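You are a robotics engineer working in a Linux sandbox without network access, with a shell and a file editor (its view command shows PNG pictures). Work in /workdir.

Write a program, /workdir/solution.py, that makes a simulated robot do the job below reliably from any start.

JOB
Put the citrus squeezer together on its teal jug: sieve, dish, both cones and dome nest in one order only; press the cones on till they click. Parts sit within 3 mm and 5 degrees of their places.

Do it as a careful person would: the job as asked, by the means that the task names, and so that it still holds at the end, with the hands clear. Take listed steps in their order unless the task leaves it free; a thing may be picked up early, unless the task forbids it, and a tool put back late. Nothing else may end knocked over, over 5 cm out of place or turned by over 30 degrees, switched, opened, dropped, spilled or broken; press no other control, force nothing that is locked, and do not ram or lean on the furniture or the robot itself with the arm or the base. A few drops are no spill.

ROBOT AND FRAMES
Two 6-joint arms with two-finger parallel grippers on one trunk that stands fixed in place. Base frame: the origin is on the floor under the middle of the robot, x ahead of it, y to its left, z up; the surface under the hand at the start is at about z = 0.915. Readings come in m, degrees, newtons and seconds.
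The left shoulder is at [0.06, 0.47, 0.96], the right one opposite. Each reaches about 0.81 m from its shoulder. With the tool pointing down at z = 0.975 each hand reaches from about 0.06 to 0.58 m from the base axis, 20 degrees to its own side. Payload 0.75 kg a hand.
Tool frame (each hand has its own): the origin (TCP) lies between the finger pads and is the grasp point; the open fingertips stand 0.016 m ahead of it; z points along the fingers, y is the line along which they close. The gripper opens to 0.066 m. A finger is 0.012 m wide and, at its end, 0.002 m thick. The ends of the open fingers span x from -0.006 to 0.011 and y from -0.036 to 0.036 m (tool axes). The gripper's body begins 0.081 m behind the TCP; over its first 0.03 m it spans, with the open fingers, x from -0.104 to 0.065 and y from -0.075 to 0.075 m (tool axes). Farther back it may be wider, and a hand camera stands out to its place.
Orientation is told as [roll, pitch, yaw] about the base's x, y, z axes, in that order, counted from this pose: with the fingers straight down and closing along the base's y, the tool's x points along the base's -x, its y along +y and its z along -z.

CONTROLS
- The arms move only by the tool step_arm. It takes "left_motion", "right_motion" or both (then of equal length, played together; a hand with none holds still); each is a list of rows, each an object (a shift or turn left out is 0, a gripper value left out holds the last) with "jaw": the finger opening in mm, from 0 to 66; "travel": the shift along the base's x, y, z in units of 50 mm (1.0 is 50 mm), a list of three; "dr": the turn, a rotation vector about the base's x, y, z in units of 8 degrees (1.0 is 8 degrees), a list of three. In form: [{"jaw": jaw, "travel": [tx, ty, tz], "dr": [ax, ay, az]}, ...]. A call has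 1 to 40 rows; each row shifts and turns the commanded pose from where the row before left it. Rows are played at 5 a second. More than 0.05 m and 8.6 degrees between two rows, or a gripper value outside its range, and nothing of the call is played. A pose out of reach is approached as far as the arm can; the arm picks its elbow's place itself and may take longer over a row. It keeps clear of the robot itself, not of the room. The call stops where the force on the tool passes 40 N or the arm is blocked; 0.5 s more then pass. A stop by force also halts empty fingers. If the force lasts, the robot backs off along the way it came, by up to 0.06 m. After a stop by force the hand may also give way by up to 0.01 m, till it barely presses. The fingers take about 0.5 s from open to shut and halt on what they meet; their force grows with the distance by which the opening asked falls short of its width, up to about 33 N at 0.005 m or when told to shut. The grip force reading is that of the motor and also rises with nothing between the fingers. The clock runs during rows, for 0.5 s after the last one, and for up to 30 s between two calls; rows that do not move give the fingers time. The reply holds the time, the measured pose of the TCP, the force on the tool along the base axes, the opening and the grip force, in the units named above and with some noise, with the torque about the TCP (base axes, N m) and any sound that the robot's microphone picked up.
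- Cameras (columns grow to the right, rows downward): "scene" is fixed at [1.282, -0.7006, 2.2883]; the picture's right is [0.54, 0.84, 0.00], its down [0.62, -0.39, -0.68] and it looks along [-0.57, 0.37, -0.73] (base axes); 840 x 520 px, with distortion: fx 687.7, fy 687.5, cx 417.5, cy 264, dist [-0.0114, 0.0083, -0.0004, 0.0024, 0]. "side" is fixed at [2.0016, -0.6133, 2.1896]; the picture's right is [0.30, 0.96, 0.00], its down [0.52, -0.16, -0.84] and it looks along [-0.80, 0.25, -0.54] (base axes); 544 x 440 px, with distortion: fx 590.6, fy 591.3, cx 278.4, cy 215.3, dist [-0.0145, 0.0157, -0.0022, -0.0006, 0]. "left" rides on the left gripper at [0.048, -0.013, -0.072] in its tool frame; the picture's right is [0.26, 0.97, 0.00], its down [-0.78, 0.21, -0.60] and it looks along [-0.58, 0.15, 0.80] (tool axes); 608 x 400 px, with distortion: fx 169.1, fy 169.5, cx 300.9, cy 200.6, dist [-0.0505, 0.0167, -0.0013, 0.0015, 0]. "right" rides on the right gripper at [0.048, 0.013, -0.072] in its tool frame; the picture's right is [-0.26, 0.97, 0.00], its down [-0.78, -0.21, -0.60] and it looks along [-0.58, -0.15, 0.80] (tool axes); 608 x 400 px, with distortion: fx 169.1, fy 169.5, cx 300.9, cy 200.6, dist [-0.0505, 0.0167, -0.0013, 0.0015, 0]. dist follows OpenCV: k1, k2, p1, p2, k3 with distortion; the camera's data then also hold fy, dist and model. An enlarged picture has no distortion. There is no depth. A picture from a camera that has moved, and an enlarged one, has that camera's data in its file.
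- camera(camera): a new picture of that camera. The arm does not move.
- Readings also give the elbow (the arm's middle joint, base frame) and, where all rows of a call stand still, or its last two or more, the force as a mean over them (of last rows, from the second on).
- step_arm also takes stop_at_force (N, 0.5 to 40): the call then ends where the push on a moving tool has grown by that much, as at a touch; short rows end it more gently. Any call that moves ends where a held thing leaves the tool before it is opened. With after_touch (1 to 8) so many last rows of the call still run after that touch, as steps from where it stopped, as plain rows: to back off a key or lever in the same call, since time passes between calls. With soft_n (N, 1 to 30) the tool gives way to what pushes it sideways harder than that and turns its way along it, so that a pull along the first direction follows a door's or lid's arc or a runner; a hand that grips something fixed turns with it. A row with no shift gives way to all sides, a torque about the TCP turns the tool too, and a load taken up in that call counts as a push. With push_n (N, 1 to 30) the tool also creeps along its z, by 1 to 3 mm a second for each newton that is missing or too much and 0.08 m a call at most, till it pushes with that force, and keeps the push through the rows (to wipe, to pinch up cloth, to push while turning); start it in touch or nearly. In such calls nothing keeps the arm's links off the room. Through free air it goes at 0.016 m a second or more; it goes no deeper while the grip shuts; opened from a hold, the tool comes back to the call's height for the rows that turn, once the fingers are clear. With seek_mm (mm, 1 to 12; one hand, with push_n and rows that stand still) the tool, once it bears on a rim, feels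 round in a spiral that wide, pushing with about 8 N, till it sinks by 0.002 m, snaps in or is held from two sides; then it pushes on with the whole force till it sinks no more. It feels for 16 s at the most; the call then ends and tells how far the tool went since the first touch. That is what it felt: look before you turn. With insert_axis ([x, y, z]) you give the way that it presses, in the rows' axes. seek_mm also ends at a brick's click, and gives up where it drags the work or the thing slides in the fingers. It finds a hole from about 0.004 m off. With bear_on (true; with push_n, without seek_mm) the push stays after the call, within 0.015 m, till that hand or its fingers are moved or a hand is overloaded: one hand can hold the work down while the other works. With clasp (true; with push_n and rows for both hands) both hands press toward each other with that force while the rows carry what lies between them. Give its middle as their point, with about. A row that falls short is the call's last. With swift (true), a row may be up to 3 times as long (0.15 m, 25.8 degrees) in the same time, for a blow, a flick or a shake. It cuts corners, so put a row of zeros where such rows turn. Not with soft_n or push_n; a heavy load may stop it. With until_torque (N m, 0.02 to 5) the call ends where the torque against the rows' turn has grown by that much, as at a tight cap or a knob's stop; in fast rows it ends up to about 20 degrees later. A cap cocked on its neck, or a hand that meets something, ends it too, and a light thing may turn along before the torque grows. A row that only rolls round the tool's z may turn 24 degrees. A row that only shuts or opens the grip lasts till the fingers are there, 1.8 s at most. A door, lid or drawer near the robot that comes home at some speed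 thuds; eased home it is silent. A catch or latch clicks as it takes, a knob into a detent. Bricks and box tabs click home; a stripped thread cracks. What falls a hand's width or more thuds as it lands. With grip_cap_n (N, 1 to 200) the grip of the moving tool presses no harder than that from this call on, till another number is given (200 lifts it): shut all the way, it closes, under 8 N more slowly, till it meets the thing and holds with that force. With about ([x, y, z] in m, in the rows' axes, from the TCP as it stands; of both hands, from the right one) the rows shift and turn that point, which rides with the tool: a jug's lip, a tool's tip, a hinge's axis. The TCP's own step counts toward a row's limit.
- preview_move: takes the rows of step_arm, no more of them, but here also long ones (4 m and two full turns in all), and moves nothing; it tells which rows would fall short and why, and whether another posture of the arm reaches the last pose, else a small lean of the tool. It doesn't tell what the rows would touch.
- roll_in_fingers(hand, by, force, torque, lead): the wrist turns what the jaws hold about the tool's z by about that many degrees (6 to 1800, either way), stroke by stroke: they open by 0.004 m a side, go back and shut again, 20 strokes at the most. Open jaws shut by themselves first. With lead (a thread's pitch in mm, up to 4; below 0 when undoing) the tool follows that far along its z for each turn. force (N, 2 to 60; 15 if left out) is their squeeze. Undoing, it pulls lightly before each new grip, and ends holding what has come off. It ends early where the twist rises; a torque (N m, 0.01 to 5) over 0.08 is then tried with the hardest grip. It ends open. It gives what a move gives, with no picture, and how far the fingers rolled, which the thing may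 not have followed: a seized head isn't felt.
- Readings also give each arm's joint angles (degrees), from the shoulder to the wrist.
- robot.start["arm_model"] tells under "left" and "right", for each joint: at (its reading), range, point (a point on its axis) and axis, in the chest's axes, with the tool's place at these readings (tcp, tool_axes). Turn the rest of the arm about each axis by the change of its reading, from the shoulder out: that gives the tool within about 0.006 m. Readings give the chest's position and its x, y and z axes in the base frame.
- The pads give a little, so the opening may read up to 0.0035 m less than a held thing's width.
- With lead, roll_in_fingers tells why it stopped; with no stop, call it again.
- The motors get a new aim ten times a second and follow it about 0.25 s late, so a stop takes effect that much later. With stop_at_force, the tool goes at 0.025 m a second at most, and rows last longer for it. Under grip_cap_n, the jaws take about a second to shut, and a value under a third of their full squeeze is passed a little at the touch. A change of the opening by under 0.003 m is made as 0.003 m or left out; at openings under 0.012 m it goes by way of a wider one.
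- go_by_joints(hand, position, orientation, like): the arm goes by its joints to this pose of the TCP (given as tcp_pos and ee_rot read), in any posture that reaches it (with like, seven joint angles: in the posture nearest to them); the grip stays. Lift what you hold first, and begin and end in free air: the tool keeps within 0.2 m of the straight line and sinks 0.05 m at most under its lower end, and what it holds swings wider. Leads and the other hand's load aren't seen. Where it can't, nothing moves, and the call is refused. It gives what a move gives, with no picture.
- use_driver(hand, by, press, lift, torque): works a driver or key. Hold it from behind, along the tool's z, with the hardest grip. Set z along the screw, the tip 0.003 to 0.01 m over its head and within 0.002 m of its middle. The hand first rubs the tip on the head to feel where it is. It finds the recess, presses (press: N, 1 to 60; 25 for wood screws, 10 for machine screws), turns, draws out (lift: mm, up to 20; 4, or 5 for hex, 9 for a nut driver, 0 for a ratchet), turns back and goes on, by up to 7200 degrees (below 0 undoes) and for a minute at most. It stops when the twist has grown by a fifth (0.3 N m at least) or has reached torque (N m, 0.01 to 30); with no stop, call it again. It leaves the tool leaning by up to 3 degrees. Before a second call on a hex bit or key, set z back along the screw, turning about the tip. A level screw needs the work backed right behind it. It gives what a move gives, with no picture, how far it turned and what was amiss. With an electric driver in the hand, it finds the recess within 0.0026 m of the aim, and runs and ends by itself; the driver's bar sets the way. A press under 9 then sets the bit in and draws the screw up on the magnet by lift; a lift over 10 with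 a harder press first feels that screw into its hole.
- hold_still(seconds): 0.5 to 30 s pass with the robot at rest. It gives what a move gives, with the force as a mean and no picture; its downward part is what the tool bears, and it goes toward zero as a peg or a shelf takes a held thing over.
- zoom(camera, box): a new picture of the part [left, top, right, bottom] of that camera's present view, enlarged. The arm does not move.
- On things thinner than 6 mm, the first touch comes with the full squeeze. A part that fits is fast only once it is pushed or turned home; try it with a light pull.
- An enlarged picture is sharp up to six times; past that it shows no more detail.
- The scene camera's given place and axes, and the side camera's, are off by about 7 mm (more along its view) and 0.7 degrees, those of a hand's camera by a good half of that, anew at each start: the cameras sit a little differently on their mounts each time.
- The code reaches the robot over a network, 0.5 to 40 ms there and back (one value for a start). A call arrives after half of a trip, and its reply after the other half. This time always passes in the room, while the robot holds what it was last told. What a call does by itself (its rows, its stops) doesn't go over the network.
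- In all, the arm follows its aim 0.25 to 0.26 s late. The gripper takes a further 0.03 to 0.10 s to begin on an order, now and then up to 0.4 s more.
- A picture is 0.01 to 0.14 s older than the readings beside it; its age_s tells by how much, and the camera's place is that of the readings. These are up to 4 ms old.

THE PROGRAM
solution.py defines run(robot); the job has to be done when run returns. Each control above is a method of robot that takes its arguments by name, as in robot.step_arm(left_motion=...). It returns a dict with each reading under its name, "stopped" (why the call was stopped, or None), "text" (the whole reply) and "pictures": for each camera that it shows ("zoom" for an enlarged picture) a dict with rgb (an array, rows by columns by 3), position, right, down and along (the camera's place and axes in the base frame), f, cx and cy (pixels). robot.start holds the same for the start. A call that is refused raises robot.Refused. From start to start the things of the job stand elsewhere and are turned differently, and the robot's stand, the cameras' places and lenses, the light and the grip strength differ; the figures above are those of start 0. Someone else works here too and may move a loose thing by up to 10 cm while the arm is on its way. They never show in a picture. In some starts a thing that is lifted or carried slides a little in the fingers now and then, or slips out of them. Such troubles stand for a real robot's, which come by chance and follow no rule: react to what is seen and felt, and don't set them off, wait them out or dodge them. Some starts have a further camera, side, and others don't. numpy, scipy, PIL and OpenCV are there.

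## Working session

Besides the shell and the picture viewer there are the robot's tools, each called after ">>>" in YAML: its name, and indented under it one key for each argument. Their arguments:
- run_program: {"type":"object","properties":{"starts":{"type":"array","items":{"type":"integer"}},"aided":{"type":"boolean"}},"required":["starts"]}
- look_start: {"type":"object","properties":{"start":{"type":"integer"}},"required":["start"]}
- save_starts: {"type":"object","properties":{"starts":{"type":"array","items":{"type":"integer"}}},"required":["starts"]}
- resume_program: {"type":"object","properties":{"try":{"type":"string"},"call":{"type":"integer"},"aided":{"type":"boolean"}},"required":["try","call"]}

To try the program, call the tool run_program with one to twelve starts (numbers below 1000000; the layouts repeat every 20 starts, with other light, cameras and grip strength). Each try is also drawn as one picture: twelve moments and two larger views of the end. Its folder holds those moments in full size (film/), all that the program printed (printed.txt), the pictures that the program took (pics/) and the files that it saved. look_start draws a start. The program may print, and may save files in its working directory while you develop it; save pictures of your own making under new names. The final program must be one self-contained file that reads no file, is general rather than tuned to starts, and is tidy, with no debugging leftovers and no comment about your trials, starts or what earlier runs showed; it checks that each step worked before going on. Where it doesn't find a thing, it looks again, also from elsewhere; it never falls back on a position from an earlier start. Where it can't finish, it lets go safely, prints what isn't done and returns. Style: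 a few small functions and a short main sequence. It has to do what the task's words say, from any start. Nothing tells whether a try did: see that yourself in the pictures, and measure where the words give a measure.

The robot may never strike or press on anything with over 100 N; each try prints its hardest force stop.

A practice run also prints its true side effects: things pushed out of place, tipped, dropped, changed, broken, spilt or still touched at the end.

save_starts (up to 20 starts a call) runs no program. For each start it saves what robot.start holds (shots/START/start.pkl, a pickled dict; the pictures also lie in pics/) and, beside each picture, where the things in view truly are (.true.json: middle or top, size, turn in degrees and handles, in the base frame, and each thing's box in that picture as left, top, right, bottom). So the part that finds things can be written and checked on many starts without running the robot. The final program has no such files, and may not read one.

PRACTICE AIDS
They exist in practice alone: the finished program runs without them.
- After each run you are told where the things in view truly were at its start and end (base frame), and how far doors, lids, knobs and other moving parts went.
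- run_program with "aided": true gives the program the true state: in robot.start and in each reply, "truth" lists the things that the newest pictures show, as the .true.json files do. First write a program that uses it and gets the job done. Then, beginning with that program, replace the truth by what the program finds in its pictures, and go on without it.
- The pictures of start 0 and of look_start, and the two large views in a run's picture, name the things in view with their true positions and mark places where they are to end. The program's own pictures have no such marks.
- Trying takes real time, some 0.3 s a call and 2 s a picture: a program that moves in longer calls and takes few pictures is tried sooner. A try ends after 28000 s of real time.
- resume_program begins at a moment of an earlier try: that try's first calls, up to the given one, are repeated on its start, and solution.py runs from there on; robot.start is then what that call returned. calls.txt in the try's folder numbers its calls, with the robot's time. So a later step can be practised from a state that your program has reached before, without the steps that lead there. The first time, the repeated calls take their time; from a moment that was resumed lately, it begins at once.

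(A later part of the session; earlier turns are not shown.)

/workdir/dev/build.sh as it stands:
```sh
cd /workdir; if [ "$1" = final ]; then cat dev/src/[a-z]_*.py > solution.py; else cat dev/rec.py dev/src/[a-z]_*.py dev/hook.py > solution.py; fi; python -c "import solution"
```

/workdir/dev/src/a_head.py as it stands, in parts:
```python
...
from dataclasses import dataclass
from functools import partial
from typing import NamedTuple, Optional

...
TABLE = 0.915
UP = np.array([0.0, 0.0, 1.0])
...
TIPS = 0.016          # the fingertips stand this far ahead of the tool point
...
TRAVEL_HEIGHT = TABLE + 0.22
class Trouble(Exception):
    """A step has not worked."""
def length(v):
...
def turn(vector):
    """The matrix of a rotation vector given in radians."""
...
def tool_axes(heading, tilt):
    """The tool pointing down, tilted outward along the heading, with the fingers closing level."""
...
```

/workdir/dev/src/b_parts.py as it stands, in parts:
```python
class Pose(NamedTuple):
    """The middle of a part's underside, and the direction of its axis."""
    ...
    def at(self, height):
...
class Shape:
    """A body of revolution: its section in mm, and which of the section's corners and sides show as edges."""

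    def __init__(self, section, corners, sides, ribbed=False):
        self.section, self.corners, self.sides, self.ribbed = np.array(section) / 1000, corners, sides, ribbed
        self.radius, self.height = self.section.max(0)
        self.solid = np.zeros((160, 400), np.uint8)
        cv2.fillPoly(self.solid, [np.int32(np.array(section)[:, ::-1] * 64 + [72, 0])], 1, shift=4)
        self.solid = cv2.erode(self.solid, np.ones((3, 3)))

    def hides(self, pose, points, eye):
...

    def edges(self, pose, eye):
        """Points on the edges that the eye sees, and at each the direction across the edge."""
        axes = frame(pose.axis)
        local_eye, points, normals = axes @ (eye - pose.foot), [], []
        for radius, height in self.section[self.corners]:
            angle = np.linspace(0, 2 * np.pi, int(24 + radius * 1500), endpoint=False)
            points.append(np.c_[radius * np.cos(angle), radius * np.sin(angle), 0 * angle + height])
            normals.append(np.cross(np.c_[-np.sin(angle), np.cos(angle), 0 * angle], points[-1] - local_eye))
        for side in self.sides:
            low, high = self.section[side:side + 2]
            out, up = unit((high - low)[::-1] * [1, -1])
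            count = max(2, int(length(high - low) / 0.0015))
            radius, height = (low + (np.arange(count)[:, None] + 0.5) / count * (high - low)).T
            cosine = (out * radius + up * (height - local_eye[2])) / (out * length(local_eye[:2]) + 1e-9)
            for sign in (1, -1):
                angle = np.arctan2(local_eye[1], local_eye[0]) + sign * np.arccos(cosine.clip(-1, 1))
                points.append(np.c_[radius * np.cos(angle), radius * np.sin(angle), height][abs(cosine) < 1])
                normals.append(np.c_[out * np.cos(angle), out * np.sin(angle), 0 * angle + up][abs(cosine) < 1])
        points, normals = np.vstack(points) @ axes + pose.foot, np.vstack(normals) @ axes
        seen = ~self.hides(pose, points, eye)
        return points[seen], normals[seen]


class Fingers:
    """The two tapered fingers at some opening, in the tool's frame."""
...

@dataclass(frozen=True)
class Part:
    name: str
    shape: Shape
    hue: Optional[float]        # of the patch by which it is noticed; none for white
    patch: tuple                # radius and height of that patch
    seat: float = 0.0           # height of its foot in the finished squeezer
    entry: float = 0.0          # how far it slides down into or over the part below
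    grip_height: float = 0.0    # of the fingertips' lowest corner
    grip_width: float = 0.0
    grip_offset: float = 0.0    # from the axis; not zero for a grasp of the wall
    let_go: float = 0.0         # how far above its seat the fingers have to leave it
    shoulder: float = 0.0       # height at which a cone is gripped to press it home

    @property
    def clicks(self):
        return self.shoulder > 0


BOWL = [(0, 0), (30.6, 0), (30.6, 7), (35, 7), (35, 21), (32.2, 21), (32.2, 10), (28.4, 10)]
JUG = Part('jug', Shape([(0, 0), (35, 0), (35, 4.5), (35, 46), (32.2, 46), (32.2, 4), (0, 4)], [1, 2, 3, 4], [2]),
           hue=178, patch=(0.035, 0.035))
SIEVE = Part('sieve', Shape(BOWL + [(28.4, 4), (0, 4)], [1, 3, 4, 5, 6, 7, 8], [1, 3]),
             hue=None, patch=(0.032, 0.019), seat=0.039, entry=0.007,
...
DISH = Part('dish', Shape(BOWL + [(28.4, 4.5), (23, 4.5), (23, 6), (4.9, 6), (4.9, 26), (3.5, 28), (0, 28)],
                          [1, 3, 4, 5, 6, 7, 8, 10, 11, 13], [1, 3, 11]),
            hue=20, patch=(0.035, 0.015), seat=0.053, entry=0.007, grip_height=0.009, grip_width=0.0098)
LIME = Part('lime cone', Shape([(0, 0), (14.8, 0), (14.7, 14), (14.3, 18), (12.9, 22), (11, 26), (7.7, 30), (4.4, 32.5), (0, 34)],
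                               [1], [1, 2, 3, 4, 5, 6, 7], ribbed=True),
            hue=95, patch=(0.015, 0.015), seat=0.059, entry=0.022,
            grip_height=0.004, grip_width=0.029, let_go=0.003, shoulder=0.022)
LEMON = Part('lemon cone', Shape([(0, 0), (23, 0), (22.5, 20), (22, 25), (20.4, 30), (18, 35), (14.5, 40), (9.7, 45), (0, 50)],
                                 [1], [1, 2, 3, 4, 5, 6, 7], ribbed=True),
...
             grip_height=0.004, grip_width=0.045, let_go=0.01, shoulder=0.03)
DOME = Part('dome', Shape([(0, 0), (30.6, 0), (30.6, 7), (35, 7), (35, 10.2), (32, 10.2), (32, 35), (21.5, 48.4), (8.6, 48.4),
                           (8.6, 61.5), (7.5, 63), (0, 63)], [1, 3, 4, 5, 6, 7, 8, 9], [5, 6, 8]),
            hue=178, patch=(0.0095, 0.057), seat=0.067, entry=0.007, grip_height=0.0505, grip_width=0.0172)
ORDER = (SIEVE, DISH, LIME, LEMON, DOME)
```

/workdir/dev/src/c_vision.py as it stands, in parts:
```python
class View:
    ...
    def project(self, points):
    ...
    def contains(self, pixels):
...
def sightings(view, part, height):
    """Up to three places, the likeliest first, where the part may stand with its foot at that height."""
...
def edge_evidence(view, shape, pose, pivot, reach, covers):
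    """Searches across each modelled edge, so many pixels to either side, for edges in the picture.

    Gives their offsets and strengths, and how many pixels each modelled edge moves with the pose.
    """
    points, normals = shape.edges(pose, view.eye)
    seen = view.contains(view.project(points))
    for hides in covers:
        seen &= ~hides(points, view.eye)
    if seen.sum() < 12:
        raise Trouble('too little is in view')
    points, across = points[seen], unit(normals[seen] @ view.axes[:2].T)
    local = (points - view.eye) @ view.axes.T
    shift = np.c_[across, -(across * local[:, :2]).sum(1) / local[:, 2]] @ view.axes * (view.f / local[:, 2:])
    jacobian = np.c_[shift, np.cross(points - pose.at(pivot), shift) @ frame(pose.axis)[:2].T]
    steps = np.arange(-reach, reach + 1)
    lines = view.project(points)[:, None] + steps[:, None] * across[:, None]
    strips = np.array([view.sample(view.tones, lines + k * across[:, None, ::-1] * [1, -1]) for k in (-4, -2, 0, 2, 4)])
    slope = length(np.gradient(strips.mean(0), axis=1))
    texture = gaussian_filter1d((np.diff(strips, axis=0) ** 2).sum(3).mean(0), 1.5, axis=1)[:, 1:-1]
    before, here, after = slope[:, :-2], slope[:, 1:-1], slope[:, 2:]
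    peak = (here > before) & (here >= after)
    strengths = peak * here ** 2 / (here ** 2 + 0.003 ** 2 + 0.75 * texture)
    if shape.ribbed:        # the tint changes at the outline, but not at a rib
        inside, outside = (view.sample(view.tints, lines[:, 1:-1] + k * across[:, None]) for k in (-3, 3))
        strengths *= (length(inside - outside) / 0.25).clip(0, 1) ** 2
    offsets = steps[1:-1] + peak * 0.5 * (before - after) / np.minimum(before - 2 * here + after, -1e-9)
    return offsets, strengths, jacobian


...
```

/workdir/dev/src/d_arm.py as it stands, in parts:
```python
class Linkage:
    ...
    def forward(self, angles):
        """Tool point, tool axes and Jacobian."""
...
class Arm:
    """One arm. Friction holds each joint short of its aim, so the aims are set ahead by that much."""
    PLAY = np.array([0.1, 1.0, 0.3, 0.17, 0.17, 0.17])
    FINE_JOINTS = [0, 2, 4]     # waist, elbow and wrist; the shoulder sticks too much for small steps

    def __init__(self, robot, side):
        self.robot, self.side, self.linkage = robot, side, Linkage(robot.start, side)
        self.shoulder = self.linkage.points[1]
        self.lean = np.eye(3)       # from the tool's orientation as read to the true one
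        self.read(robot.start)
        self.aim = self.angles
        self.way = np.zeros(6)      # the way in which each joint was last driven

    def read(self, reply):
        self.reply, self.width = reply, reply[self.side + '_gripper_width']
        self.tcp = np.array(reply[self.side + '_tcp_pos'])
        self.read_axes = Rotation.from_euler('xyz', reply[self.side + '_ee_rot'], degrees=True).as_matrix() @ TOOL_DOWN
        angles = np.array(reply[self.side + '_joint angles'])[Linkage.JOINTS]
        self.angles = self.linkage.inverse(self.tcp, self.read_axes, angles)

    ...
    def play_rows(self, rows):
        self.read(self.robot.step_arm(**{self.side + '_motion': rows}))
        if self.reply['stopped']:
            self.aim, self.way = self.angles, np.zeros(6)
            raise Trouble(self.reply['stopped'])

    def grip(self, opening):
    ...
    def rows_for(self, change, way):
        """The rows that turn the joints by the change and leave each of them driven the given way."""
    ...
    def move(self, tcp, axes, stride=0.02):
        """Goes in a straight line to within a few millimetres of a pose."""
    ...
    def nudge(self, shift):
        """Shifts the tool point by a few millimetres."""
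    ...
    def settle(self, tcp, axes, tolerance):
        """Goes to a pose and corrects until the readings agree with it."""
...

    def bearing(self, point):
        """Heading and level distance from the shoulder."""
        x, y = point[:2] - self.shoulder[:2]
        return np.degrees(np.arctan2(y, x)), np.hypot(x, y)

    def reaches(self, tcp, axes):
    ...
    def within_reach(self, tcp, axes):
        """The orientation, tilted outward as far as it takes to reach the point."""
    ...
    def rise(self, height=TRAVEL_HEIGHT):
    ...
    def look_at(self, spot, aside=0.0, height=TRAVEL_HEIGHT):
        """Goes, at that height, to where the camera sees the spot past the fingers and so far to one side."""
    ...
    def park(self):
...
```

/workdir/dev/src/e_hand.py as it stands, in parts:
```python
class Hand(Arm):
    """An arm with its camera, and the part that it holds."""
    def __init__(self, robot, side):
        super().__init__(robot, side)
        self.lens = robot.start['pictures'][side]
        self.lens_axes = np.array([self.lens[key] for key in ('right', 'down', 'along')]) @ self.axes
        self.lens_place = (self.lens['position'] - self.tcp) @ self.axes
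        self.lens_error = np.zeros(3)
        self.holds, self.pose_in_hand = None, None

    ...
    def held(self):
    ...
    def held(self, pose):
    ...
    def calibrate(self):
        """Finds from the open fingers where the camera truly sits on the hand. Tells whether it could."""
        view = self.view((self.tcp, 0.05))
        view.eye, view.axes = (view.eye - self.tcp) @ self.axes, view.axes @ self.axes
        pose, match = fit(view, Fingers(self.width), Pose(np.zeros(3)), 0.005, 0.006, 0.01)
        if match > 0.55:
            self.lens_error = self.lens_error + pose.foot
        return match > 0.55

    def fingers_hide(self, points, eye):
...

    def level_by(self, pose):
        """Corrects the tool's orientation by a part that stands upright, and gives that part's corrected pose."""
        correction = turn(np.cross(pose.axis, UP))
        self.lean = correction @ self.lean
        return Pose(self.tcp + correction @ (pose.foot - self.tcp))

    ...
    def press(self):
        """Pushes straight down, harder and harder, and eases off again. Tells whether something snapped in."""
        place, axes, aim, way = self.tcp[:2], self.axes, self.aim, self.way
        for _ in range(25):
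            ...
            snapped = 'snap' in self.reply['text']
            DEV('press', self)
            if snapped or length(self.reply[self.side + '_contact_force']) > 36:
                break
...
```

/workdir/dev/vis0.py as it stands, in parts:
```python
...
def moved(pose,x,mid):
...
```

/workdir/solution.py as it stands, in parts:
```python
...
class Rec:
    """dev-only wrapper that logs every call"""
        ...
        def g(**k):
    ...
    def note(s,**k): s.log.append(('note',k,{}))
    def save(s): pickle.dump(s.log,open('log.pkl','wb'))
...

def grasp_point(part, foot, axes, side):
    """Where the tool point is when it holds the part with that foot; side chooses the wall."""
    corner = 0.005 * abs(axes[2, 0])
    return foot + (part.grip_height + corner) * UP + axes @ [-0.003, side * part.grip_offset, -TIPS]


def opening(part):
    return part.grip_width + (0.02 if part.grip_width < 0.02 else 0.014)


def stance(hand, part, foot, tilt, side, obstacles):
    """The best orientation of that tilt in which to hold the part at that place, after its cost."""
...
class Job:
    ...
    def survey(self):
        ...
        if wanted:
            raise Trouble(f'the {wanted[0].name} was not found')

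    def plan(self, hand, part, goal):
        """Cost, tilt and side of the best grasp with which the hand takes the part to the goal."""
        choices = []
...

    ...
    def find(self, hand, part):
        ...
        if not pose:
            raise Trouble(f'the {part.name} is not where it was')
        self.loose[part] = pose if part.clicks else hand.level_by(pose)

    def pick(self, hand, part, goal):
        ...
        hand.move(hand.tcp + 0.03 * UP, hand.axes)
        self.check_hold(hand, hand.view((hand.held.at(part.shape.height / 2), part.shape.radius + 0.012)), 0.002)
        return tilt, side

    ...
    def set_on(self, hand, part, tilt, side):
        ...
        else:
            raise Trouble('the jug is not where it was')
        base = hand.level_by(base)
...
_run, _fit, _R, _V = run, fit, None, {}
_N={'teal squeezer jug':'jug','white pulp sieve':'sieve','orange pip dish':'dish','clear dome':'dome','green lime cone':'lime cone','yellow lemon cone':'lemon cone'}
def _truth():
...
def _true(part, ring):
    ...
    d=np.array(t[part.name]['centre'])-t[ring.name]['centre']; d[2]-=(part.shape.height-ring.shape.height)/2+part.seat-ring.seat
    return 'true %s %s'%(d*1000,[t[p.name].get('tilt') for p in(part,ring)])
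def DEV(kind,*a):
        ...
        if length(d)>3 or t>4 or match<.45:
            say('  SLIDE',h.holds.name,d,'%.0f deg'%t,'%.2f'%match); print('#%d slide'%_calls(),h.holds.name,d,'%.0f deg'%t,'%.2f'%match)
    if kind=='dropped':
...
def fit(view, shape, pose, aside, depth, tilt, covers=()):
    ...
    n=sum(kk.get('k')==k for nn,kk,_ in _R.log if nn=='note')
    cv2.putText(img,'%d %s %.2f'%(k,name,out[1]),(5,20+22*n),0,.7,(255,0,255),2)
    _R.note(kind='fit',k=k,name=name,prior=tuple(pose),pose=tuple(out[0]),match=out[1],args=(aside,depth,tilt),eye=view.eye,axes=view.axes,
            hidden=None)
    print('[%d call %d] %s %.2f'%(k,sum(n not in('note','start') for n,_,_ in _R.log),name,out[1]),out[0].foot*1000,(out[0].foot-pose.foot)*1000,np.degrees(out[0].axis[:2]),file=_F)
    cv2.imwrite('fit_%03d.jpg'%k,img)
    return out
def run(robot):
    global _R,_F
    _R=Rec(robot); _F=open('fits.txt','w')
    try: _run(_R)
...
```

View /tmp/m.png

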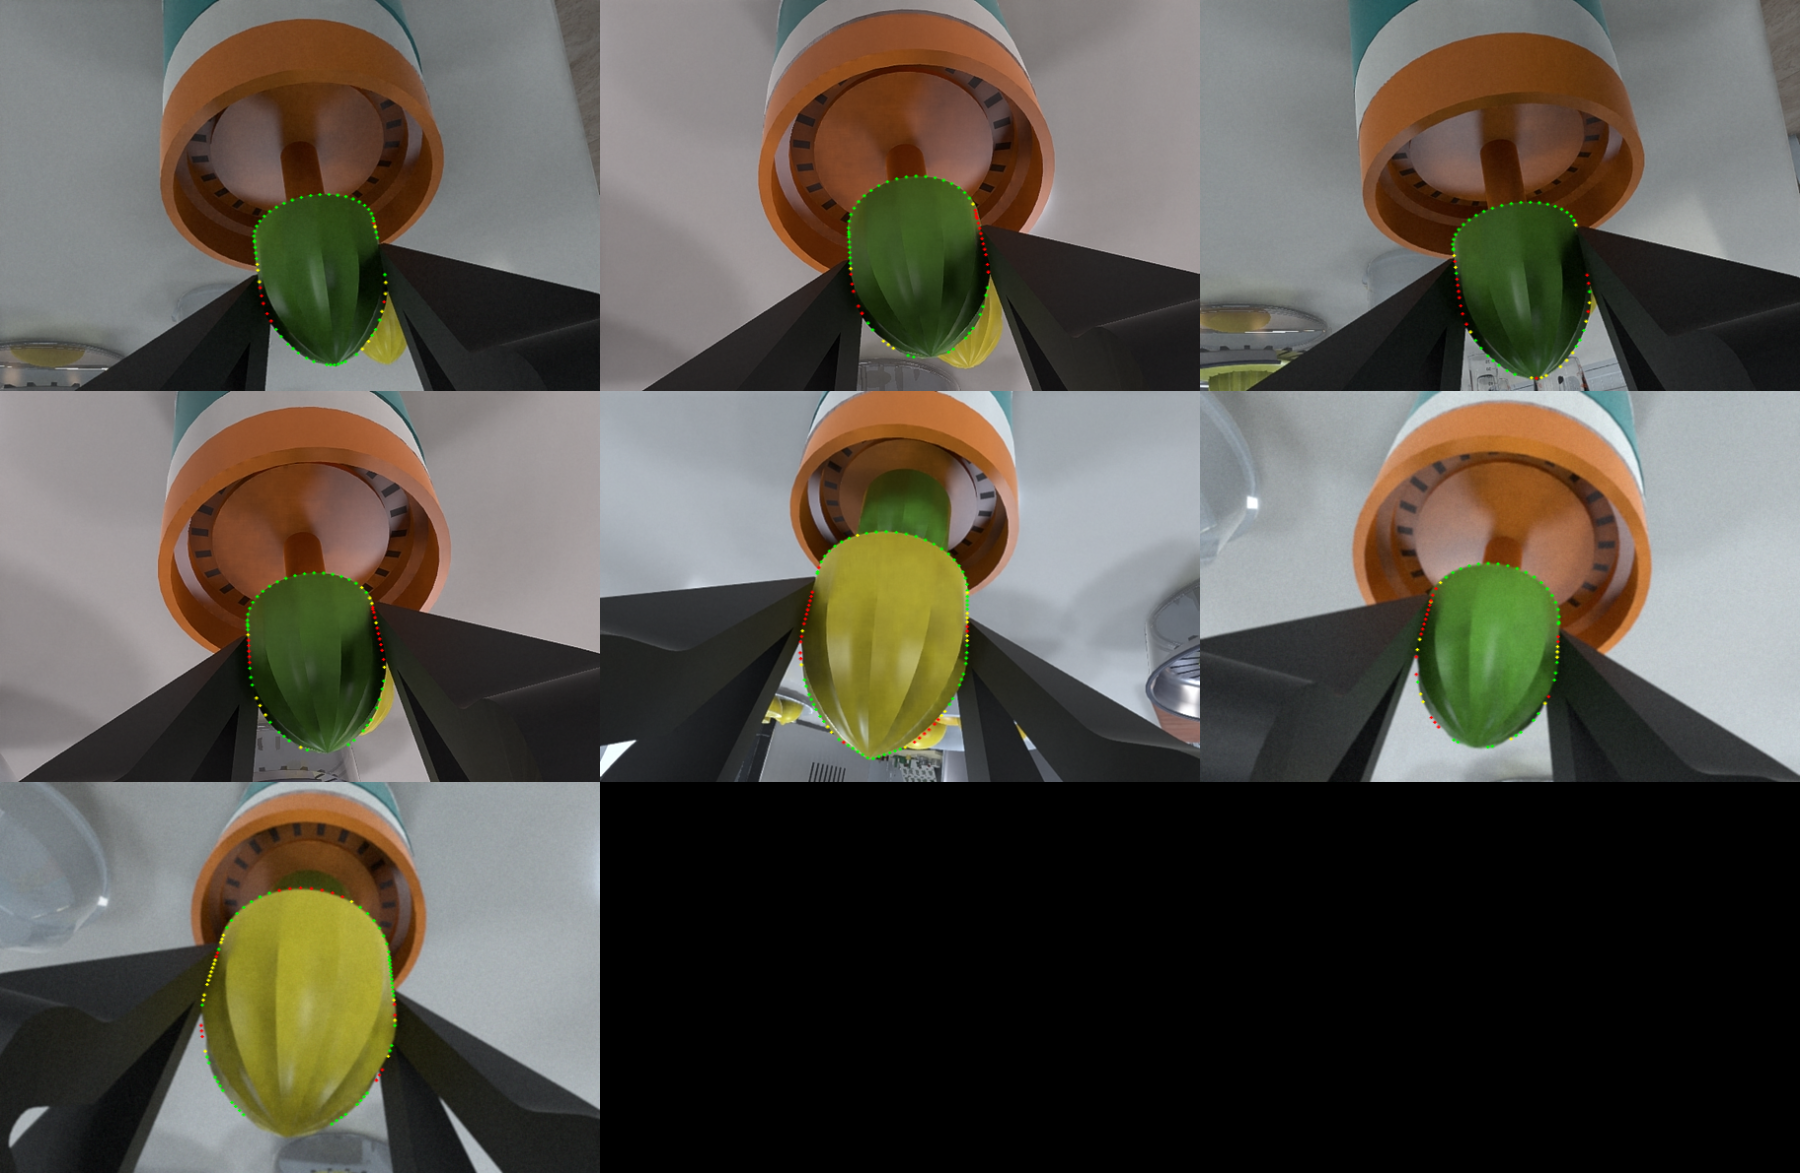

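```bash
cd /workdir/dev; python - <<'E'
s=open('src/b_parts.py').read()
old=s[s.index("@dataclass"):]
new='''@dataclass(frozen=True)
class Part:
    name: str
    shape: Shape
    hue: Optional[float]        # of the patch by which it is noticed; none for white
    patch: tuple                # radius and height of that patch
    seat: float = 0.0           # height of its foot in the finished squeezer
    entry: float = 0.007        # how far it slides down into or over the part below
    let_go: float = 0.001       # how far above its seat the fingers leave it
    grip_height: float = 0.0    # of the fingertips' lowest corner
    grip_width: float = 0.0
    grip_offset: float = 0.0    # from the axis; not zero for a grasp of the wall
    shoulder: float = 0.0       # height at which a cone is gripped to press it home


BOWL = [(0, 0), (30.6, 0), (30.6, 7), (35, 7), (35, 21), (32.2, 21), (32.2, 10), (28.4, 10)]
DISH_FLOOR = BOWL + [(28.4, 4.5), (23, 4.5), (23, 6)]
LIME_SIDE = [(14.8, 0), (14.7, 14), (14.3, 18), (12.9, 22), (11, 26), (7.7, 30), (4.4, 32.5), (0, 34)]
LEMON_SIDE = [(23, 0), (22.5, 20), (22, 25), (20.4, 30), (18, 35), (14.5, 40), (9.7, 45), (0, 50)]

JUG = Part('jug', Shape([(0, 0), (35, 0), (35, 4.5), (35, 46), (32.2, 46), (32.2, 4), (0, 4)], [1, 2, 3, 4], [2]),
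           hue=178, patch=(0.035, 0.035))
SIEVE = Part('sieve', Shape(BOWL + [(28.4, 4), (0, 4)], [1, 3, 4, 5, 6, 7, 8], [1, 3]),
             hue=None, patch=(0.032, 0.019), seat=0.039, grip_height=0.0115, grip_width=0.0028, grip_offset=0.0336)
DISH = Part('dish', Shape(DISH_FLOOR + [(4.9, 6), (4.9, 26), (3.5, 28), (0, 28)], [1, 3, 4, 5, 6, 7, 8, 10, 11, 13], [1, 3, 11]),
            hue=20, patch=(0.035, 0.015), seat=0.053, grip_height=0.009, grip_width=0.0098)
LIME = Part('lime cone', Shape([(0, 0), *LIME_SIDE], [1], range(1, 8), ribbed=True),
            hue=95, patch=(0.015, 0.015), seat=0.059, entry=0.022, let_go=0.003,
            grip_height=0.004, grip_width=0.029, shoulder=0.015)
LEMON = Part('lemon cone', Shape([(0, 0), *LEMON_SIDE], [1], range(1, 8), ribbed=True),
             hue=55, patch=(0.023, 0.022), seat=0.059, entry=0.028, let_go=0.01,
             grip_height=0.004, grip_width=0.045, shoulder=0.025)
DOME = Part('dome', Shape([(0, 0), (30.6, 0), (30.6, 7), (35, 7), (35, 10.2), (32, 10.2), (32, 35), (21.5, 48.4), (8.6, 48.4),
                           (8.6, 61.5), (7.5, 63), (0, 63)], [1, 3, 4, 5, 6, 7, 8, 9], [5, 6, 8], clear=True),
            hue=178, patch=(0.0095, 0.057), seat=0.067, grip_height=0.0505, grip_width=0.0172)
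ORDER = (SIEVE, DISH, LIME, LEMON, DOME)


def dish_with(cone):
    """The dish and a cone in it, as one part."""
    lift = cone.seat - DISH.seat
    section = DISH_FLOOR + [1000 * (point + [0, lift]) for point in cone.shape.section[1:]]
    return Part('dish', Shape(section, [3, 4, 5, 6, 7, 8], [3]), cone.hue, (cone.patch[0], cone.patch[1] + lift), DISH.seat)


'''
s=s.replace(old,new)
s=s.replace('''    def __init__(self, section, corners, sides, ribbed=False):
        self.section, self.corners, self.sides, self.ribbed = np.array(section) / 1000, corners, sides, ribbed
''','''    def __init__(self, section, corners, sides, ribbed=False, clear=False):
        self.section, self.corners, self.sides = np.array(section) / 1000, corners, sides
        self.ribbed, self.clear = ribbed, clear
''')
s=s.replace('''    def edges(self, pose, eye):
        """Points on the edges''','''    def cover(self, pose):
        """A test of which points it hides from an eye."""
        return lambda points, eye: self.hides(pose, points, eye) & (not self.clear)

    def ball(self, pose, margin):
        """Middle and radius of a ball round it."""
        return pose.at(self.height / 2), np.hypot(self.radius, self.height / 3) + margin

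    def edges(self, pose, eye):
        """Points on the edges''')
open('src/b_parts.py','w').write(s)
s=open('src/a_head.py').read().replace("from functools import partial\n","")
open('src/a_head.py','w').write(s)

s=open('src/d_arm.py').read()
s=s.replace('''    FINE_JOINTS''','''    GIVE = np.array([0.25, 0.29, 0.145, 0.3, 0.25, 0.3])        # degrees for each newton-metre
    FINE_JOINTS''',1)
s=s.replace('''        self.read(robot.start)
''','''        self.clicked = False
        self.read(robot.start)
''')
s=s.replace('''        self.tcp = np.array(reply[self.side + '_tcp_pos'])
''','''        self.clicked |= 'heard: ' in reply['text'] and 'snap' in reply['text']
        self.tcp = np.array(reply[self.side + '_tcp_pos'])
''')
s=s.replace('''    def bearing(self, point):''','''    def ease(self, aim, way):
        """Takes the push off by going back to an earlier aim."""
        self.play_rows(self.rows_for(aim - self.aim - (way - self.way) * self.PLAY, way) + [{}])

    def lower(self, goal):
        """Goes down in short steps to the goal, or until something is in the way."""
        trail = []
        while self.tcp[2] > goal[2] + 0.0007:
            trail.append((self.tcp[2], self.aim, self.way))
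            self.nudge(np.r_[(goal - self.tcp)[:2], max(goal[2] - self.tcp[2], -0.0025)])
            if len(trail) >= 4 and trail[-4][0] - self.tcp[2] < 0.001:
                return self.ease(*trail[-4][1:])

    def press(self):
        """Pushes straight down, harder and harder, until a click is heard or the push is as hard as is safe."""
        before, give = (self.aim, self.way), -self.GIVE * self.linkage.forward(self.angles)[2][2]
        for _ in range(12):
            if self.clicked or length(self.reply[self.side + '_contact_force']) > 34:
                break
            self.play_rows(self.rows_for(2.5 * give, np.sign(give) * (abs(give) > 0.01)) + [{}])
        self.ease(*before)

    def bearing(self, point):''')
open('src/d_arm.py','w').write(s)

s=open('src/e_hand.py').read()
old=s[s.index("    def level_by("):]
new='''    def level_by(self, part, pose):
        """Corrects the tool's orientation by a part that stands upright, and gives that part's corrected pose."""
        if part.shape.ribbed:
            return Pose(pose.foot)
        correction = turn(np.cross(pose.axis, UP))
        self.lean = correction @ self.lean
        return Pose(self.tcp + correction @ (pose.foot - self.tcp))

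    def recognise(self, part, foot):
        """The part's pose, if a closer look shows it standing about there."""
        view = self.view(part.shape.ball(Pose(foot), 0.026))
        pose, match = fit(view, part.shape, Pose(foot), 0.005, 0.015, 1.5 if part.shape.ribbed else 4)
        if match > 0.5 and abs(pose.foot[2] - foot[2]) < 0.035 and pose.axis[2] > np.cos(np.radians(12)):
            return self.level_by(part, pose)
        return None

    def close_on(self, part, pose, axes, side):
        """Goes down to the part in stages, looking at each, and takes hold of it."""
        above = part.shape.height - part.grip_height
        self.grip(opening(part))
        for height, doubt in ((above + 0.03, 0.005), (above + 0.006, 0.002), (0.005, 0.002)):
            tcp = grasp_point(part, pose.foot, axes, side) + height * UP
            self.settle(tcp, self.within_reach(tcp, axes), doubt / 2)
            view = self.view(part.shape.ball(pose, 0.012))
            pose, match = fit(view, part.shape, pose, doubt, 1.5 * doubt, 1 if part.shape.ribbed else 2, [self.fingers_hide])
            if match < 0.35:
                raise Trouble(f'lost sight of the {part.name}')
            pose = self.level_by(part, pose)
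        self.settle(grasp_point(part, pose.foot, axes, side), self.axes, 0.0008)
        self.grip(0)
        self.holds, self.held = part, pose
        self.pose_in_hand.foot[1] = -side * part.grip_offset

    def has_grip(self):
        return self.holds and 0.4 * self.holds.grip_width < self.width < self.holds.grip_width + 0.003

    def check_hold(self, view=None, covers=()):
        """Sees how the held part sits in the fingers now."""
        part = self.holds
        if not self.has_grip():
            raise Trouble(f'the {part.name} is not in the fingers')
        view, covers = view or self.view(part.shape.ball(self.held, 0.014)), [self.fingers_hide, *covers]
        still = fit(view, part.shape, self.held, 0.001, 0.001, 1.5, covers, part.grip_height)
        slid = fit(view, part.shape, self.held, 0.002, 0.005, 8, covers, part.grip_height)
        self.held, match = slid if slid[1] > still[1] + 0.05 else still
        if match < 0.3:
            raise Trouble(f'the {part.name} has slipped too far')

    def grasp(self):
        """The tilt of the tool at which the held part is upright, and which of its walls is held."""
        foot, axis = self.pose_in_hand
        return np.degrees(np.arctan2(-axis[0], -axis[2])), -1 if foot[1] > 0.01 else 1

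    def hold_at(self, foot, axes, tolerance):
        """Brings the held part's foot to that place, as nearly upright as the arm can hold it there."""
        axes = turn(np.cross(axes @ self.pose_in_hand.axis, UP)) @ axes
        axes = self.within_reach(foot - axes @ self.pose_in_hand.foot, axes)
        self.settle(foot - axes @ self.pose_in_hand.foot, axes, tolerance)

    def let_go(self, part):
        """Opens the fingers and lifts them off the part."""
        self.holds = None
        self.grip(opening(part) - 0.006)
        top = self.tcp + (part.shape.height - part.grip_height + 0.02) * UP
        self.move(top, self.within_reach(top, self.axes))

    def press_home(self, cone, seat):
        """Lets the cone drop onto its seat, grips it where it tapers, and presses until it clicks."""
        self.holds, self.clicked = None, False
        for shoulder in (cone.shoulder, cone.shoulder + 0.005):
            self.grip(cone.grip_width + 0.008)
            self.settle(grasp_point(cone, seat + (shoulder - cone.grip_height) * UP, self.axes, 1), self.axes, 0.001)
            self.grip(0)
            self.press()
            if self.clicked:
                return
        raise Trouble(f'the {cone.name} did not click')


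'''
s=s.replace(old,new)
s='''def grasp_point(part, foot, axes, side):
    """Where the tool point is when it holds the part with that foot; side chooses the wall."""
    corner = 0.005 * abs(axes[2, 0])
    return foot + (part.grip_height + corner) * UP + axes @ [-0.003, side * part.grip_offset, -TIPS]


def opening(part):
    return part.grip_width + (0.02 if part.grip_width < 0.02 else 0.014)


'''+s
open('src/e_hand.py','w').write(s)

s=open('src/c_vision.py').read()
s=s.replace('''    if seen.sum() < 12:
        raise Trouble('too little is in view')
''','''    if seen.sum() < 12:
        return np.zeros((1, 2 * reach - 1)), np.zeros((1, 2 * reach - 1)), np.zeros((1, 5))
''')
open('src/c_vision.py','w').write(s)
E
cat > src/f_job.py <<'E'
OUT_OF_REACH = 1000
SEARCH_SPOTS = (((0.40, 0.22), (0.46, 0.03)), ((0.36, 0.38), (0.54, 0.22), (0.34, 0.05)))


def stance(hand, part, foot, tilt, side, obstacles):
    """Cost and orientation of the best way to hold the part at that place with the tool so tilted."""
    choices, hull = [], Fingers(opening(part)).hull()
    for swing in (0, 15, -15, 30, -30, 45, -45, 60, -60):
        axes = tool_axes(hand.bearing(foot)[0] + swing, tilt)
        tcp = grasp_point(part, foot, axes, side)
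        points = tcp + hull @ axes.T
        gap = min((np.maximum(length((points - pose.foot)[:, :2]) - shape.radius, points[:, 2] - pose.at(shape.height)[2]).min()
                   for shape, pose in obstacles), default=1)
        cost = abs(swing) / 4 + 3000 * max(0, 0.022 - gap) + OUT_OF_REACH * (not hand.reaches(tcp + 0.015 * UP, axes))
        choices.append((cost + 50 * tcp[0], axes))
    return min(choices, key=lambda choice: choice[0])


class Job:
    """The two hands and what they know of the table."""

    def __init__(self, robot):
        self.hands = [Hand(robot, side) for side in ('left', 'right')]
        self.base = JUG         # the top of the squeezer as it stands so far
        self.poses = {}         # of that top and of the loose parts, as last seen

    def obstacles(self, *but):
        return [(part.shape, pose) for part, pose in self.poses.items() if part not in but]

    def seat(self, part):
        return self.poses[self.base].at(part.seat - self.base.seat)

    def look(self, hand, wanted):
        """Looks for the wanted things, and for any others that have been moved. Gives those that it did not find."""
        view, missing = hand.view(), list(wanted)
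        for part in [part for part in self.poses if part not in wanted and part is not hand.holds] + missing:
            feet = sightings(view, part, TABLE + part.seat * (part is self.base))
            if part in self.poses:
                if part in wanted and part is not self.base:
                    feet += [foot for foot in sightings(view, part, TABLE + part.seat) if length(foot - self.seat(part)) < 0.03]
                feet.sort(key=lambda foot: length(foot - self.poses[part].foot))
                if part not in wanted and feet and length(feet[0] - self.poses[part].foot) < 0.03:
                    continue
            pose = next(filter(None, (hand.recognise(part, foot) for foot in feet)), None)
            if pose:
                self.poses[part] = pose
                missing = [other for other in missing if other is not part]
        return missing

    def search(self, wanted):
        """Looks over the table, with both hands and from more and more places, until the wanted things are found."""
        for spots in SEARCH_SPOTS:
            for hand in self.hands:
                for x, y in spots:
                    if wanted or not hand.calibrated:
                        self.make_way_for(hand)
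                        hand.look_at(np.array([x, y * np.sign(hand.shoulder[1]), TABLE]))
                        hand.calibrate()
                        wanted = self.look(hand, wanted)
        if wanted:
            raise Trouble(f'the {wanted[0].name} was not found')

    def make_way_for(self, hand):
        for other in self.hands:
            if other is not hand:
                other.park()

    def plan(self, hand, part, goal):
        """Cost, tilt and side of the best grasp with which the hand takes the part to the goal."""
        choices = []
        for tilt in range(15, 60, 5):
            for side in (1, -1) if part.grip_offset else (1,):
                taking = stance(hand, part, self.poses[part].foot, tilt, side, self.obstacles(part))[0]
                leaving = stance(hand, part, goal, tilt, side, self.obstacles(part, self.base))[0]
                choices.append((taking + leaving + abs(tilt - 20) * (1 + (tilt > 35)), tilt, side))
        return min(choices)

    def free_spot(self, part):
        """A clear place on the table that both hands reach."""
        spots = np.array([[x, y, TABLE] for x in np.arange(0.36, 0.5, 0.01) for y in np.arange(-0.12, 0.121, 0.01)])
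        stretch = np.max([hand.bearing(spots.T)[1] for hand in self.hands], 0)
        room = np.min([length((spots - pose.foot)[:, :2]) - shape.radius for shape, pose in self.obstacles(part)], 0)
        return spots[np.argmin(stretch + 3 * np.maximum(0, part.shape.radius + 0.045 - room))]

    def pick(self, hand, part, goal):
        self.make_way_for(hand)
        hand.look_at(self.poses[part].foot)
        if self.look(hand, [part]):
            raise Trouble(f'the {part.name} is not where it was')
        cost, tilt, side = self.plan(hand, part, goal)
        if cost >= OUT_OF_REACH:
            raise Trouble(f'the {part.name} is out of the {hand.side} hand\'s reach')
        axes = stance(hand, part, self.poses[part].foot, tilt, side, self.obstacles(part))[1]
        hand.close_on(part, self.poses[part], axes, side)
        hand.move(hand.tcp + 0.03 * UP, hand.axes)
        hand.check_hold()

    def carry(self, hand, spot, extra=0.0):
        """Takes the held part, just clear of everything else, to where the camera sees the spot beside it."""
        tallest = max(pose.at(shape.height)[2] for shape, pose in self.obstacles(hand.holds))
        hand.look_at(spot, 0.09 * hand.grasp()[1], tallest + 0.04 + length(hand.pose_in_hand.foot) + extra)

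    def put_down(self, hand):
        """Stands the held part on a clear place on the table."""
        part = hand.holds
        self.carry(hand, self.free_spot(part))
        self.look(hand, [])
        hand.check_hold()
        spot = self.free_spot(part)
        axes = stance(hand, part, spot, *hand.grasp(), self.obstacles(part))[1]
        hand.hold_at(np.r_[spot[:2], hand.held.foot[2]], axes, 0.008)
        hand.hold_at(spot + 0.02 * UP, axes, 0.003)
        hand.lower(hand.tcp - 0.045 * UP)
        self.poses[part] = Pose(hand.held.foot)
        hand.let_go(part)

    def fetch(self, part):
        """Picks the part up and gives the hand that has it. One hand passes it to the other if need be."""
        hand = min(self.hands, key=lambda hand: self.plan(hand, part, self.seat(part))[0])
        if self.plan(hand, part, self.seat(part))[0] > 110:
            giver, hand = (min(self.hands, key=lambda hand: hand.bearing(place)[1])
                           for place in (self.poses[part].foot, self.seat(part)))
            if giver is not hand:
                self.pick(giver, part, self.free_spot(part))
                self.put_down(giver)
        self.pick(hand, part, self.seat(part))
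        return hand

    def gauge(self, hand, doubt=0.002):
        """Sees the held part and the squeezer in one picture, and gives how far the part is from its seat."""
        part, shape, pose = hand.holds, self.base.shape, self.poses[self.base]
        view = hand.view(part.shape.ball(hand.held, 0.008), shape.ball(pose, 0.006))
        hand.check_hold(view, [shape.cover(pose)])
        pose, match = fit(view, shape, pose, doubt, doubt, 1.5, [hand.fingers_hide, part.shape.cover(hand.held)])
        if match < 0.4:
            raise Trouble('lost sight of the jug')
        self.poses[self.base] = pose
        return hand.held.foot - self.seat(part)

    def approach(self, hand):
        """Finds the squeezer afresh and brings the held part over it. Gives the tool's orientation for that."""
        part = hand.holds
        for extra in (0, 0.08):
            self.carry(hand, self.poses[self.base].at(self.base.shape.height), extra)
            if not self.look(hand, [self.base]):
                break
        else:
            raise Trouble('the jug is not where it was')
        hand.check_hold()
        cost, axes = stance(hand, part, self.seat(part), *hand.grasp(), self.obstacles(part, self.base))
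        clear = self.base.seat + self.base.shape.height - part.seat
        for gap in np.arange(clear + 0.025, part.entry + 0.015, -0.035):
            hand.hold_at(self.seat(part) + gap * UP, axes, 0.003)
            self.gauge(hand, 0.004)
        return axes

    def engage(self, hand, axes):
        """Centres the held part just above the squeezer and lets it in, feeling a little to each side if it catches."""
        part = hand.holds
        for across in ((0, 0), (0, 0), (1, 0), (-1, 0), (0, 1), (0, -1)):
            bias = 0.0015 * axes[:, :2] @ across * [1, 1, 0]
            for _ in range(4):
                hand.hold_at(self.seat(part) + bias + (part.entry + 0.003) * UP, axes, 0.0006)
                if length((self.gauge(hand) - bias)[:2]) < 0.0008:
                    break
            if hand.held.axis[2] < np.cos(np.radians(6)):
                raise Trouble(f'the {part.name} cannot be held upright over the jug')
            hand.lower(hand.tcp + self.seat(part) + bias + (part.entry - 0.004) * UP - hand.held.foot)
            if self.gauge(hand)[2] < part.entry - 0.002:
                return
        raise Trouble(f'the {part.name} does not go on')

    def sink(self, hand):
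        part = hand.holds
        for _ in range(3):
            hand.lower(hand.tcp + self.seat(part) + part.let_go * UP - hand.held.foot)
            if self.gauge(hand)[2] < part.let_go + 0.002:
                return
        raise Trouble(f'the {part.name} does not go down')

    def check_seated(self, hand, part):
        shape, below, seat = self.base.shape, self.poses[self.base], Pose(self.seat(part), self.poses[self.base].axis)
        view = hand.view(part.shape.ball(seat, 0.008), shape.ball(below, 0.008))
        pose, match = fit(view, part.shape, seat, 0.002, 0.002, 3, [hand.fingers_hide, shape.cover(below)])
        self.poses[self.base] = fit(view, shape, below, 0.002, 0.002, 0.5, [hand.fingers_hide, part.shape.cover(pose)])[0]
        self.poses[part] = pose
        if match < 0.35 or length(pose.foot - self.seat(part)) > 0.003 or pose.axis @ below.axis < np.cos(np.radians(4)):
            raise Trouble(f'the {part.name} does not sit right')

    def set_on(self, hand):
        part = hand.holds
        self.engage(hand, self.approach(hand))
        self.sink(hand)
        self.poses[part] = Pose(self.seat(part))
        if part.shoulder:
            hand.press_home(part, self.seat(part))
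        hand.let_go(part)
        if part.shoulder:
            top, pose = dish_with(part), self.poses[self.base]
        else:
            self.check_seated(hand, part)
            top, pose = part, self.poses[part]
        del self.poses[self.base], self.poses[part]
        self.base, self.poses[top] = top, Pose(pose.foot)

    def free_hands(self):
        for hand in self.hands:
            if hand.has_grip():
                self.put_down(hand)
            elif hand.holds or hand.tcp[2] < TRAVEL_HEIGHT - 0.05:
                hand.holds = None
                hand.grip(min(hand.width + 0.012, 0.066))
            hand.rise()

    def add(self, part):
        """Puts the part on the squeezer. After a mishap it finds the things again and starts over."""
        for attempt in range(ATTEMPTS):
            try:
                if attempt:
                    self.free_hands()
                    self.search([self.base, part])
                return self.set_on(self.fetch(part))
            except Trouble as trouble:
                print(f'With the {part.name}: {trouble}.')
        raise Trouble(f'the {part.name} and what comes after it are not on the jug')

    def withdraw(self):
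        self.free_hands()
        for hand in self.hands:
            hand.park()


def run(robot):
    job = Job(robot)
    try:
        job.search([JUG, *ORDER])
        for part in ORDER:
            job.add(part)
    except Trouble as trouble:
        print(f'Not done: {trouble}.')
    job.withdraw()


E
python - <<'E'
s=open('src/f_job.py').read().replace("OUT_OF_REACH = 1000\n","ATTEMPTS = 4\nOUT_OF_REACH = 1000\n")
open('src/f_job.py','w').write(s)
s=open('src/e_hand.py').read()
s=s.replace("self.lens_error = np.zeros(3)\n","self.lens_error, self.calibrated = np.zeros(3), False\n")
s=s.replace('''sits on the hand. Tells whether it could."""
''','''sits on the hand."""
        if self.calibrated:
            return
''').replace('''            self.lens_error = self.lens_error + pose.foot
        return match > 0.55
''','''            self.lens_error, self.calibrated = pose.foot, True
''')
open('src/e_hand.py','w').write(s)
s=open('src/d_arm.py').read()
s=s.replace("x, y = point[:2] - self.shoulder[:2]","x, y = point[0] - self.shoulder[0], point[1] - self.shoulder[1]")
open('src/d_arm.py','w').write(s)
E
cat > hook.py <<'E'
# ---- development hooks
np.set_printoptions(precision=1, suppress=True, linewidth=200)
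_run, _fit, _R, _V = run, fit, None, {}
_N={'teal squeezer jug':'jug','white pulp sieve':'sieve','orange pip dish':'dish','clear dome':'dome','green lime cone':'lime cone','yellow lemon cone':'lemon cone'}
def _truth():
    z=[r for n,k,r in _R.log if n=='zoom'][-1]
    return {_N[t['name']]:t for t in z.get('truth',[]) if t['name'] in _N}
def _calls(): return sum(n not in('note','start') for n,_,_ in _R.log)
def _true(part, ring):
    t=_truth()
    if part.name not in t or ring.name not in t: return 'true ?'
    d=np.array(t[part.name]['centre'])-t[ring.name]['centre']; d[2]-=(part.shape.height-t[ring.name]['size'][2])/2+part.seat-ring.seat
    return 'true %s %s'%(d*1000,[t[p.name].get('tilt') for p in(part,ring)])
def _say(*b): print('#%d'%_calls(),*b,file=_F); _F.flush()
_print=print
def print(*a,**k):
    if 'file' in k: return _print(*a,**k)
    _say('!!',*a); _print('#%d'%_calls(),*[str(x)[:130] for x in a])
def _wrap(cls,name):
    def deco(g):
        f=getattr(cls,name); setattr(cls,name,lambda s,*a,**k: g(f,s,*a,**k))
    return deco
@_wrap(Job,'gauge')
def _(f,job,h,*a):
    m=f(job,h,*a); _say('  gauge',h.holds.name,m*1000,'axes',np.degrees(h.held.axis[:2]),np.degrees(job.poses[job.base].axis[:2]),_true(h.holds,job.base),h.reply[h.side+'_contact_force']); return m
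@_wrap(Job,'check_seated')
def _(f,job,h,part):
    try: f(job,h,part)
    finally: _say('  seated',part.name,(job.poses[part].foot-job.seat(part))*1000,np.degrees(job.poses[part].axis-job.poses[job.base].axis)[:2],_true(part,job.base))
@_wrap(Job,'pick')
def _(f,job,h,part,goal):
    _say('pick',part.name,h.side,job.plan(h,part,goal)); f(job,h,part,goal); _say(' picked',h.width,h.pose_in_hand.foot*1000,np.round(h.grasp(),1))
@_wrap(Hand,'check_hold')
def _(f,h,*a):
    old=h.held; f(h,*a); d=(h.held.at(h.holds.grip_height)-old.at(h.holds.grip_height))*1000; t=np.degrees(length(old.axis-h.held.axis))
    if length(d)>3 or t>4: print('slide',h.holds.name,d,'%.0f deg'%t)
@_wrap(Arm,'press')
def _(f,h):
    a=len(_R.log); f(h)
    R=[r for n,k,r in _R.log[a-1:] if n=='step_arm']
    _say('  press',h.clicked,'w',h.width,'F',[round(r[h.side+'_contact_force'][2]) for r in R],'|F|max %.0f'%max(length(r[h.side+'_contact_force']) for r in R),'moved',(np.array(R[-2][h.side+'_tcp_pos'])-R[0][h.side+'_tcp_pos'])*1000)
@_wrap(Job,'free_hands')
def _(f,job):
    lost=[(h,h.holds,h.tcp.copy()) for h in job.hands if h.holds and not h.has_grip()]
    f(job)
    for h,part,tcp in lost:
        if 'truth' in _R.start:
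            h.view(); t=_truth().get(part.name,{}); print('DROPPED',part.name,(tcp-TABLE*UP)*1000,t.get('centre'),t.get('tilt'))
def fit(view, shape, pose, aside, depth, tilt, covers=(), grip=None):
    out=_fit(view, shape, pose, aside, depth, tilt, covers, grip)
    k=sum(n=='zoom' for n,_,_ in _R.log)
    name=([p.name for p in (JUG,*ORDER) if p.shape is shape]+['fingers' if isinstance(shape,Fingers) else 'dish+lime' if shape.height<.05 else 'dish+lemon'])[0]
    img=_V.setdefault(k,view.rgb[...,::-1].astype(np.uint8).copy()); _V.pop(k-1,None)
    P,_=shape.edges(out[0],view.eye); ok=view.contains(view.project(P))
    for c in covers: ok&=~c(P,view.eye)
    if ok.sum()>=12:
        o,s,J=edge_evidence(view,shape,out[0],0,8,covers)
        for (u,v),w in zip(view.project(P[ok]),(s*np.exp(-.5*o**2)).max(1)):
            cv2.circle(img,(int(u*16),int(v*16)),16,(0,255,0) if w>.5 else (0,255,255) if w>.2 else (0,0,255),-1,cv2.LINE_AA,4)
    n=sum(kk.get('k')==k for nn,kk,_ in _R.log if nn=='note')
    cv2.putText(img,'%d %s %.2f'%(k,name,out[1]),(5,50+22*n),0,.7,(255,0,255),2)
    _R.note(kind='fit',k=k,name=name,prior=tuple(pose),pose=tuple(out[0]),match=out[1],args=(aside,depth,tilt,grip),eye=view.eye,axes=view.axes,seen=int(ok.sum()))
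    _print('[%d call %d] %s %.2f'%(k,_calls(),name,out[1]),out[0].foot*1000,(out[0].foot-pose.foot)*1000,np.degrees(out[0].axis[:2]),'%g'%(depth*1000),file=_F)
    cv2.imwrite('fit_%03d.jpg'%k,img)
    return out
def run(robot):
    global _R,_F
    _R=Rec(robot); _F=open('fits.txt','w')
    try: _run(_R)
    finally:
        _F.close(); _R.save()
E
sh build.sh; python -m pyflakes ../solution.py 2>/dev/null | head
```

```text
(no output)
```

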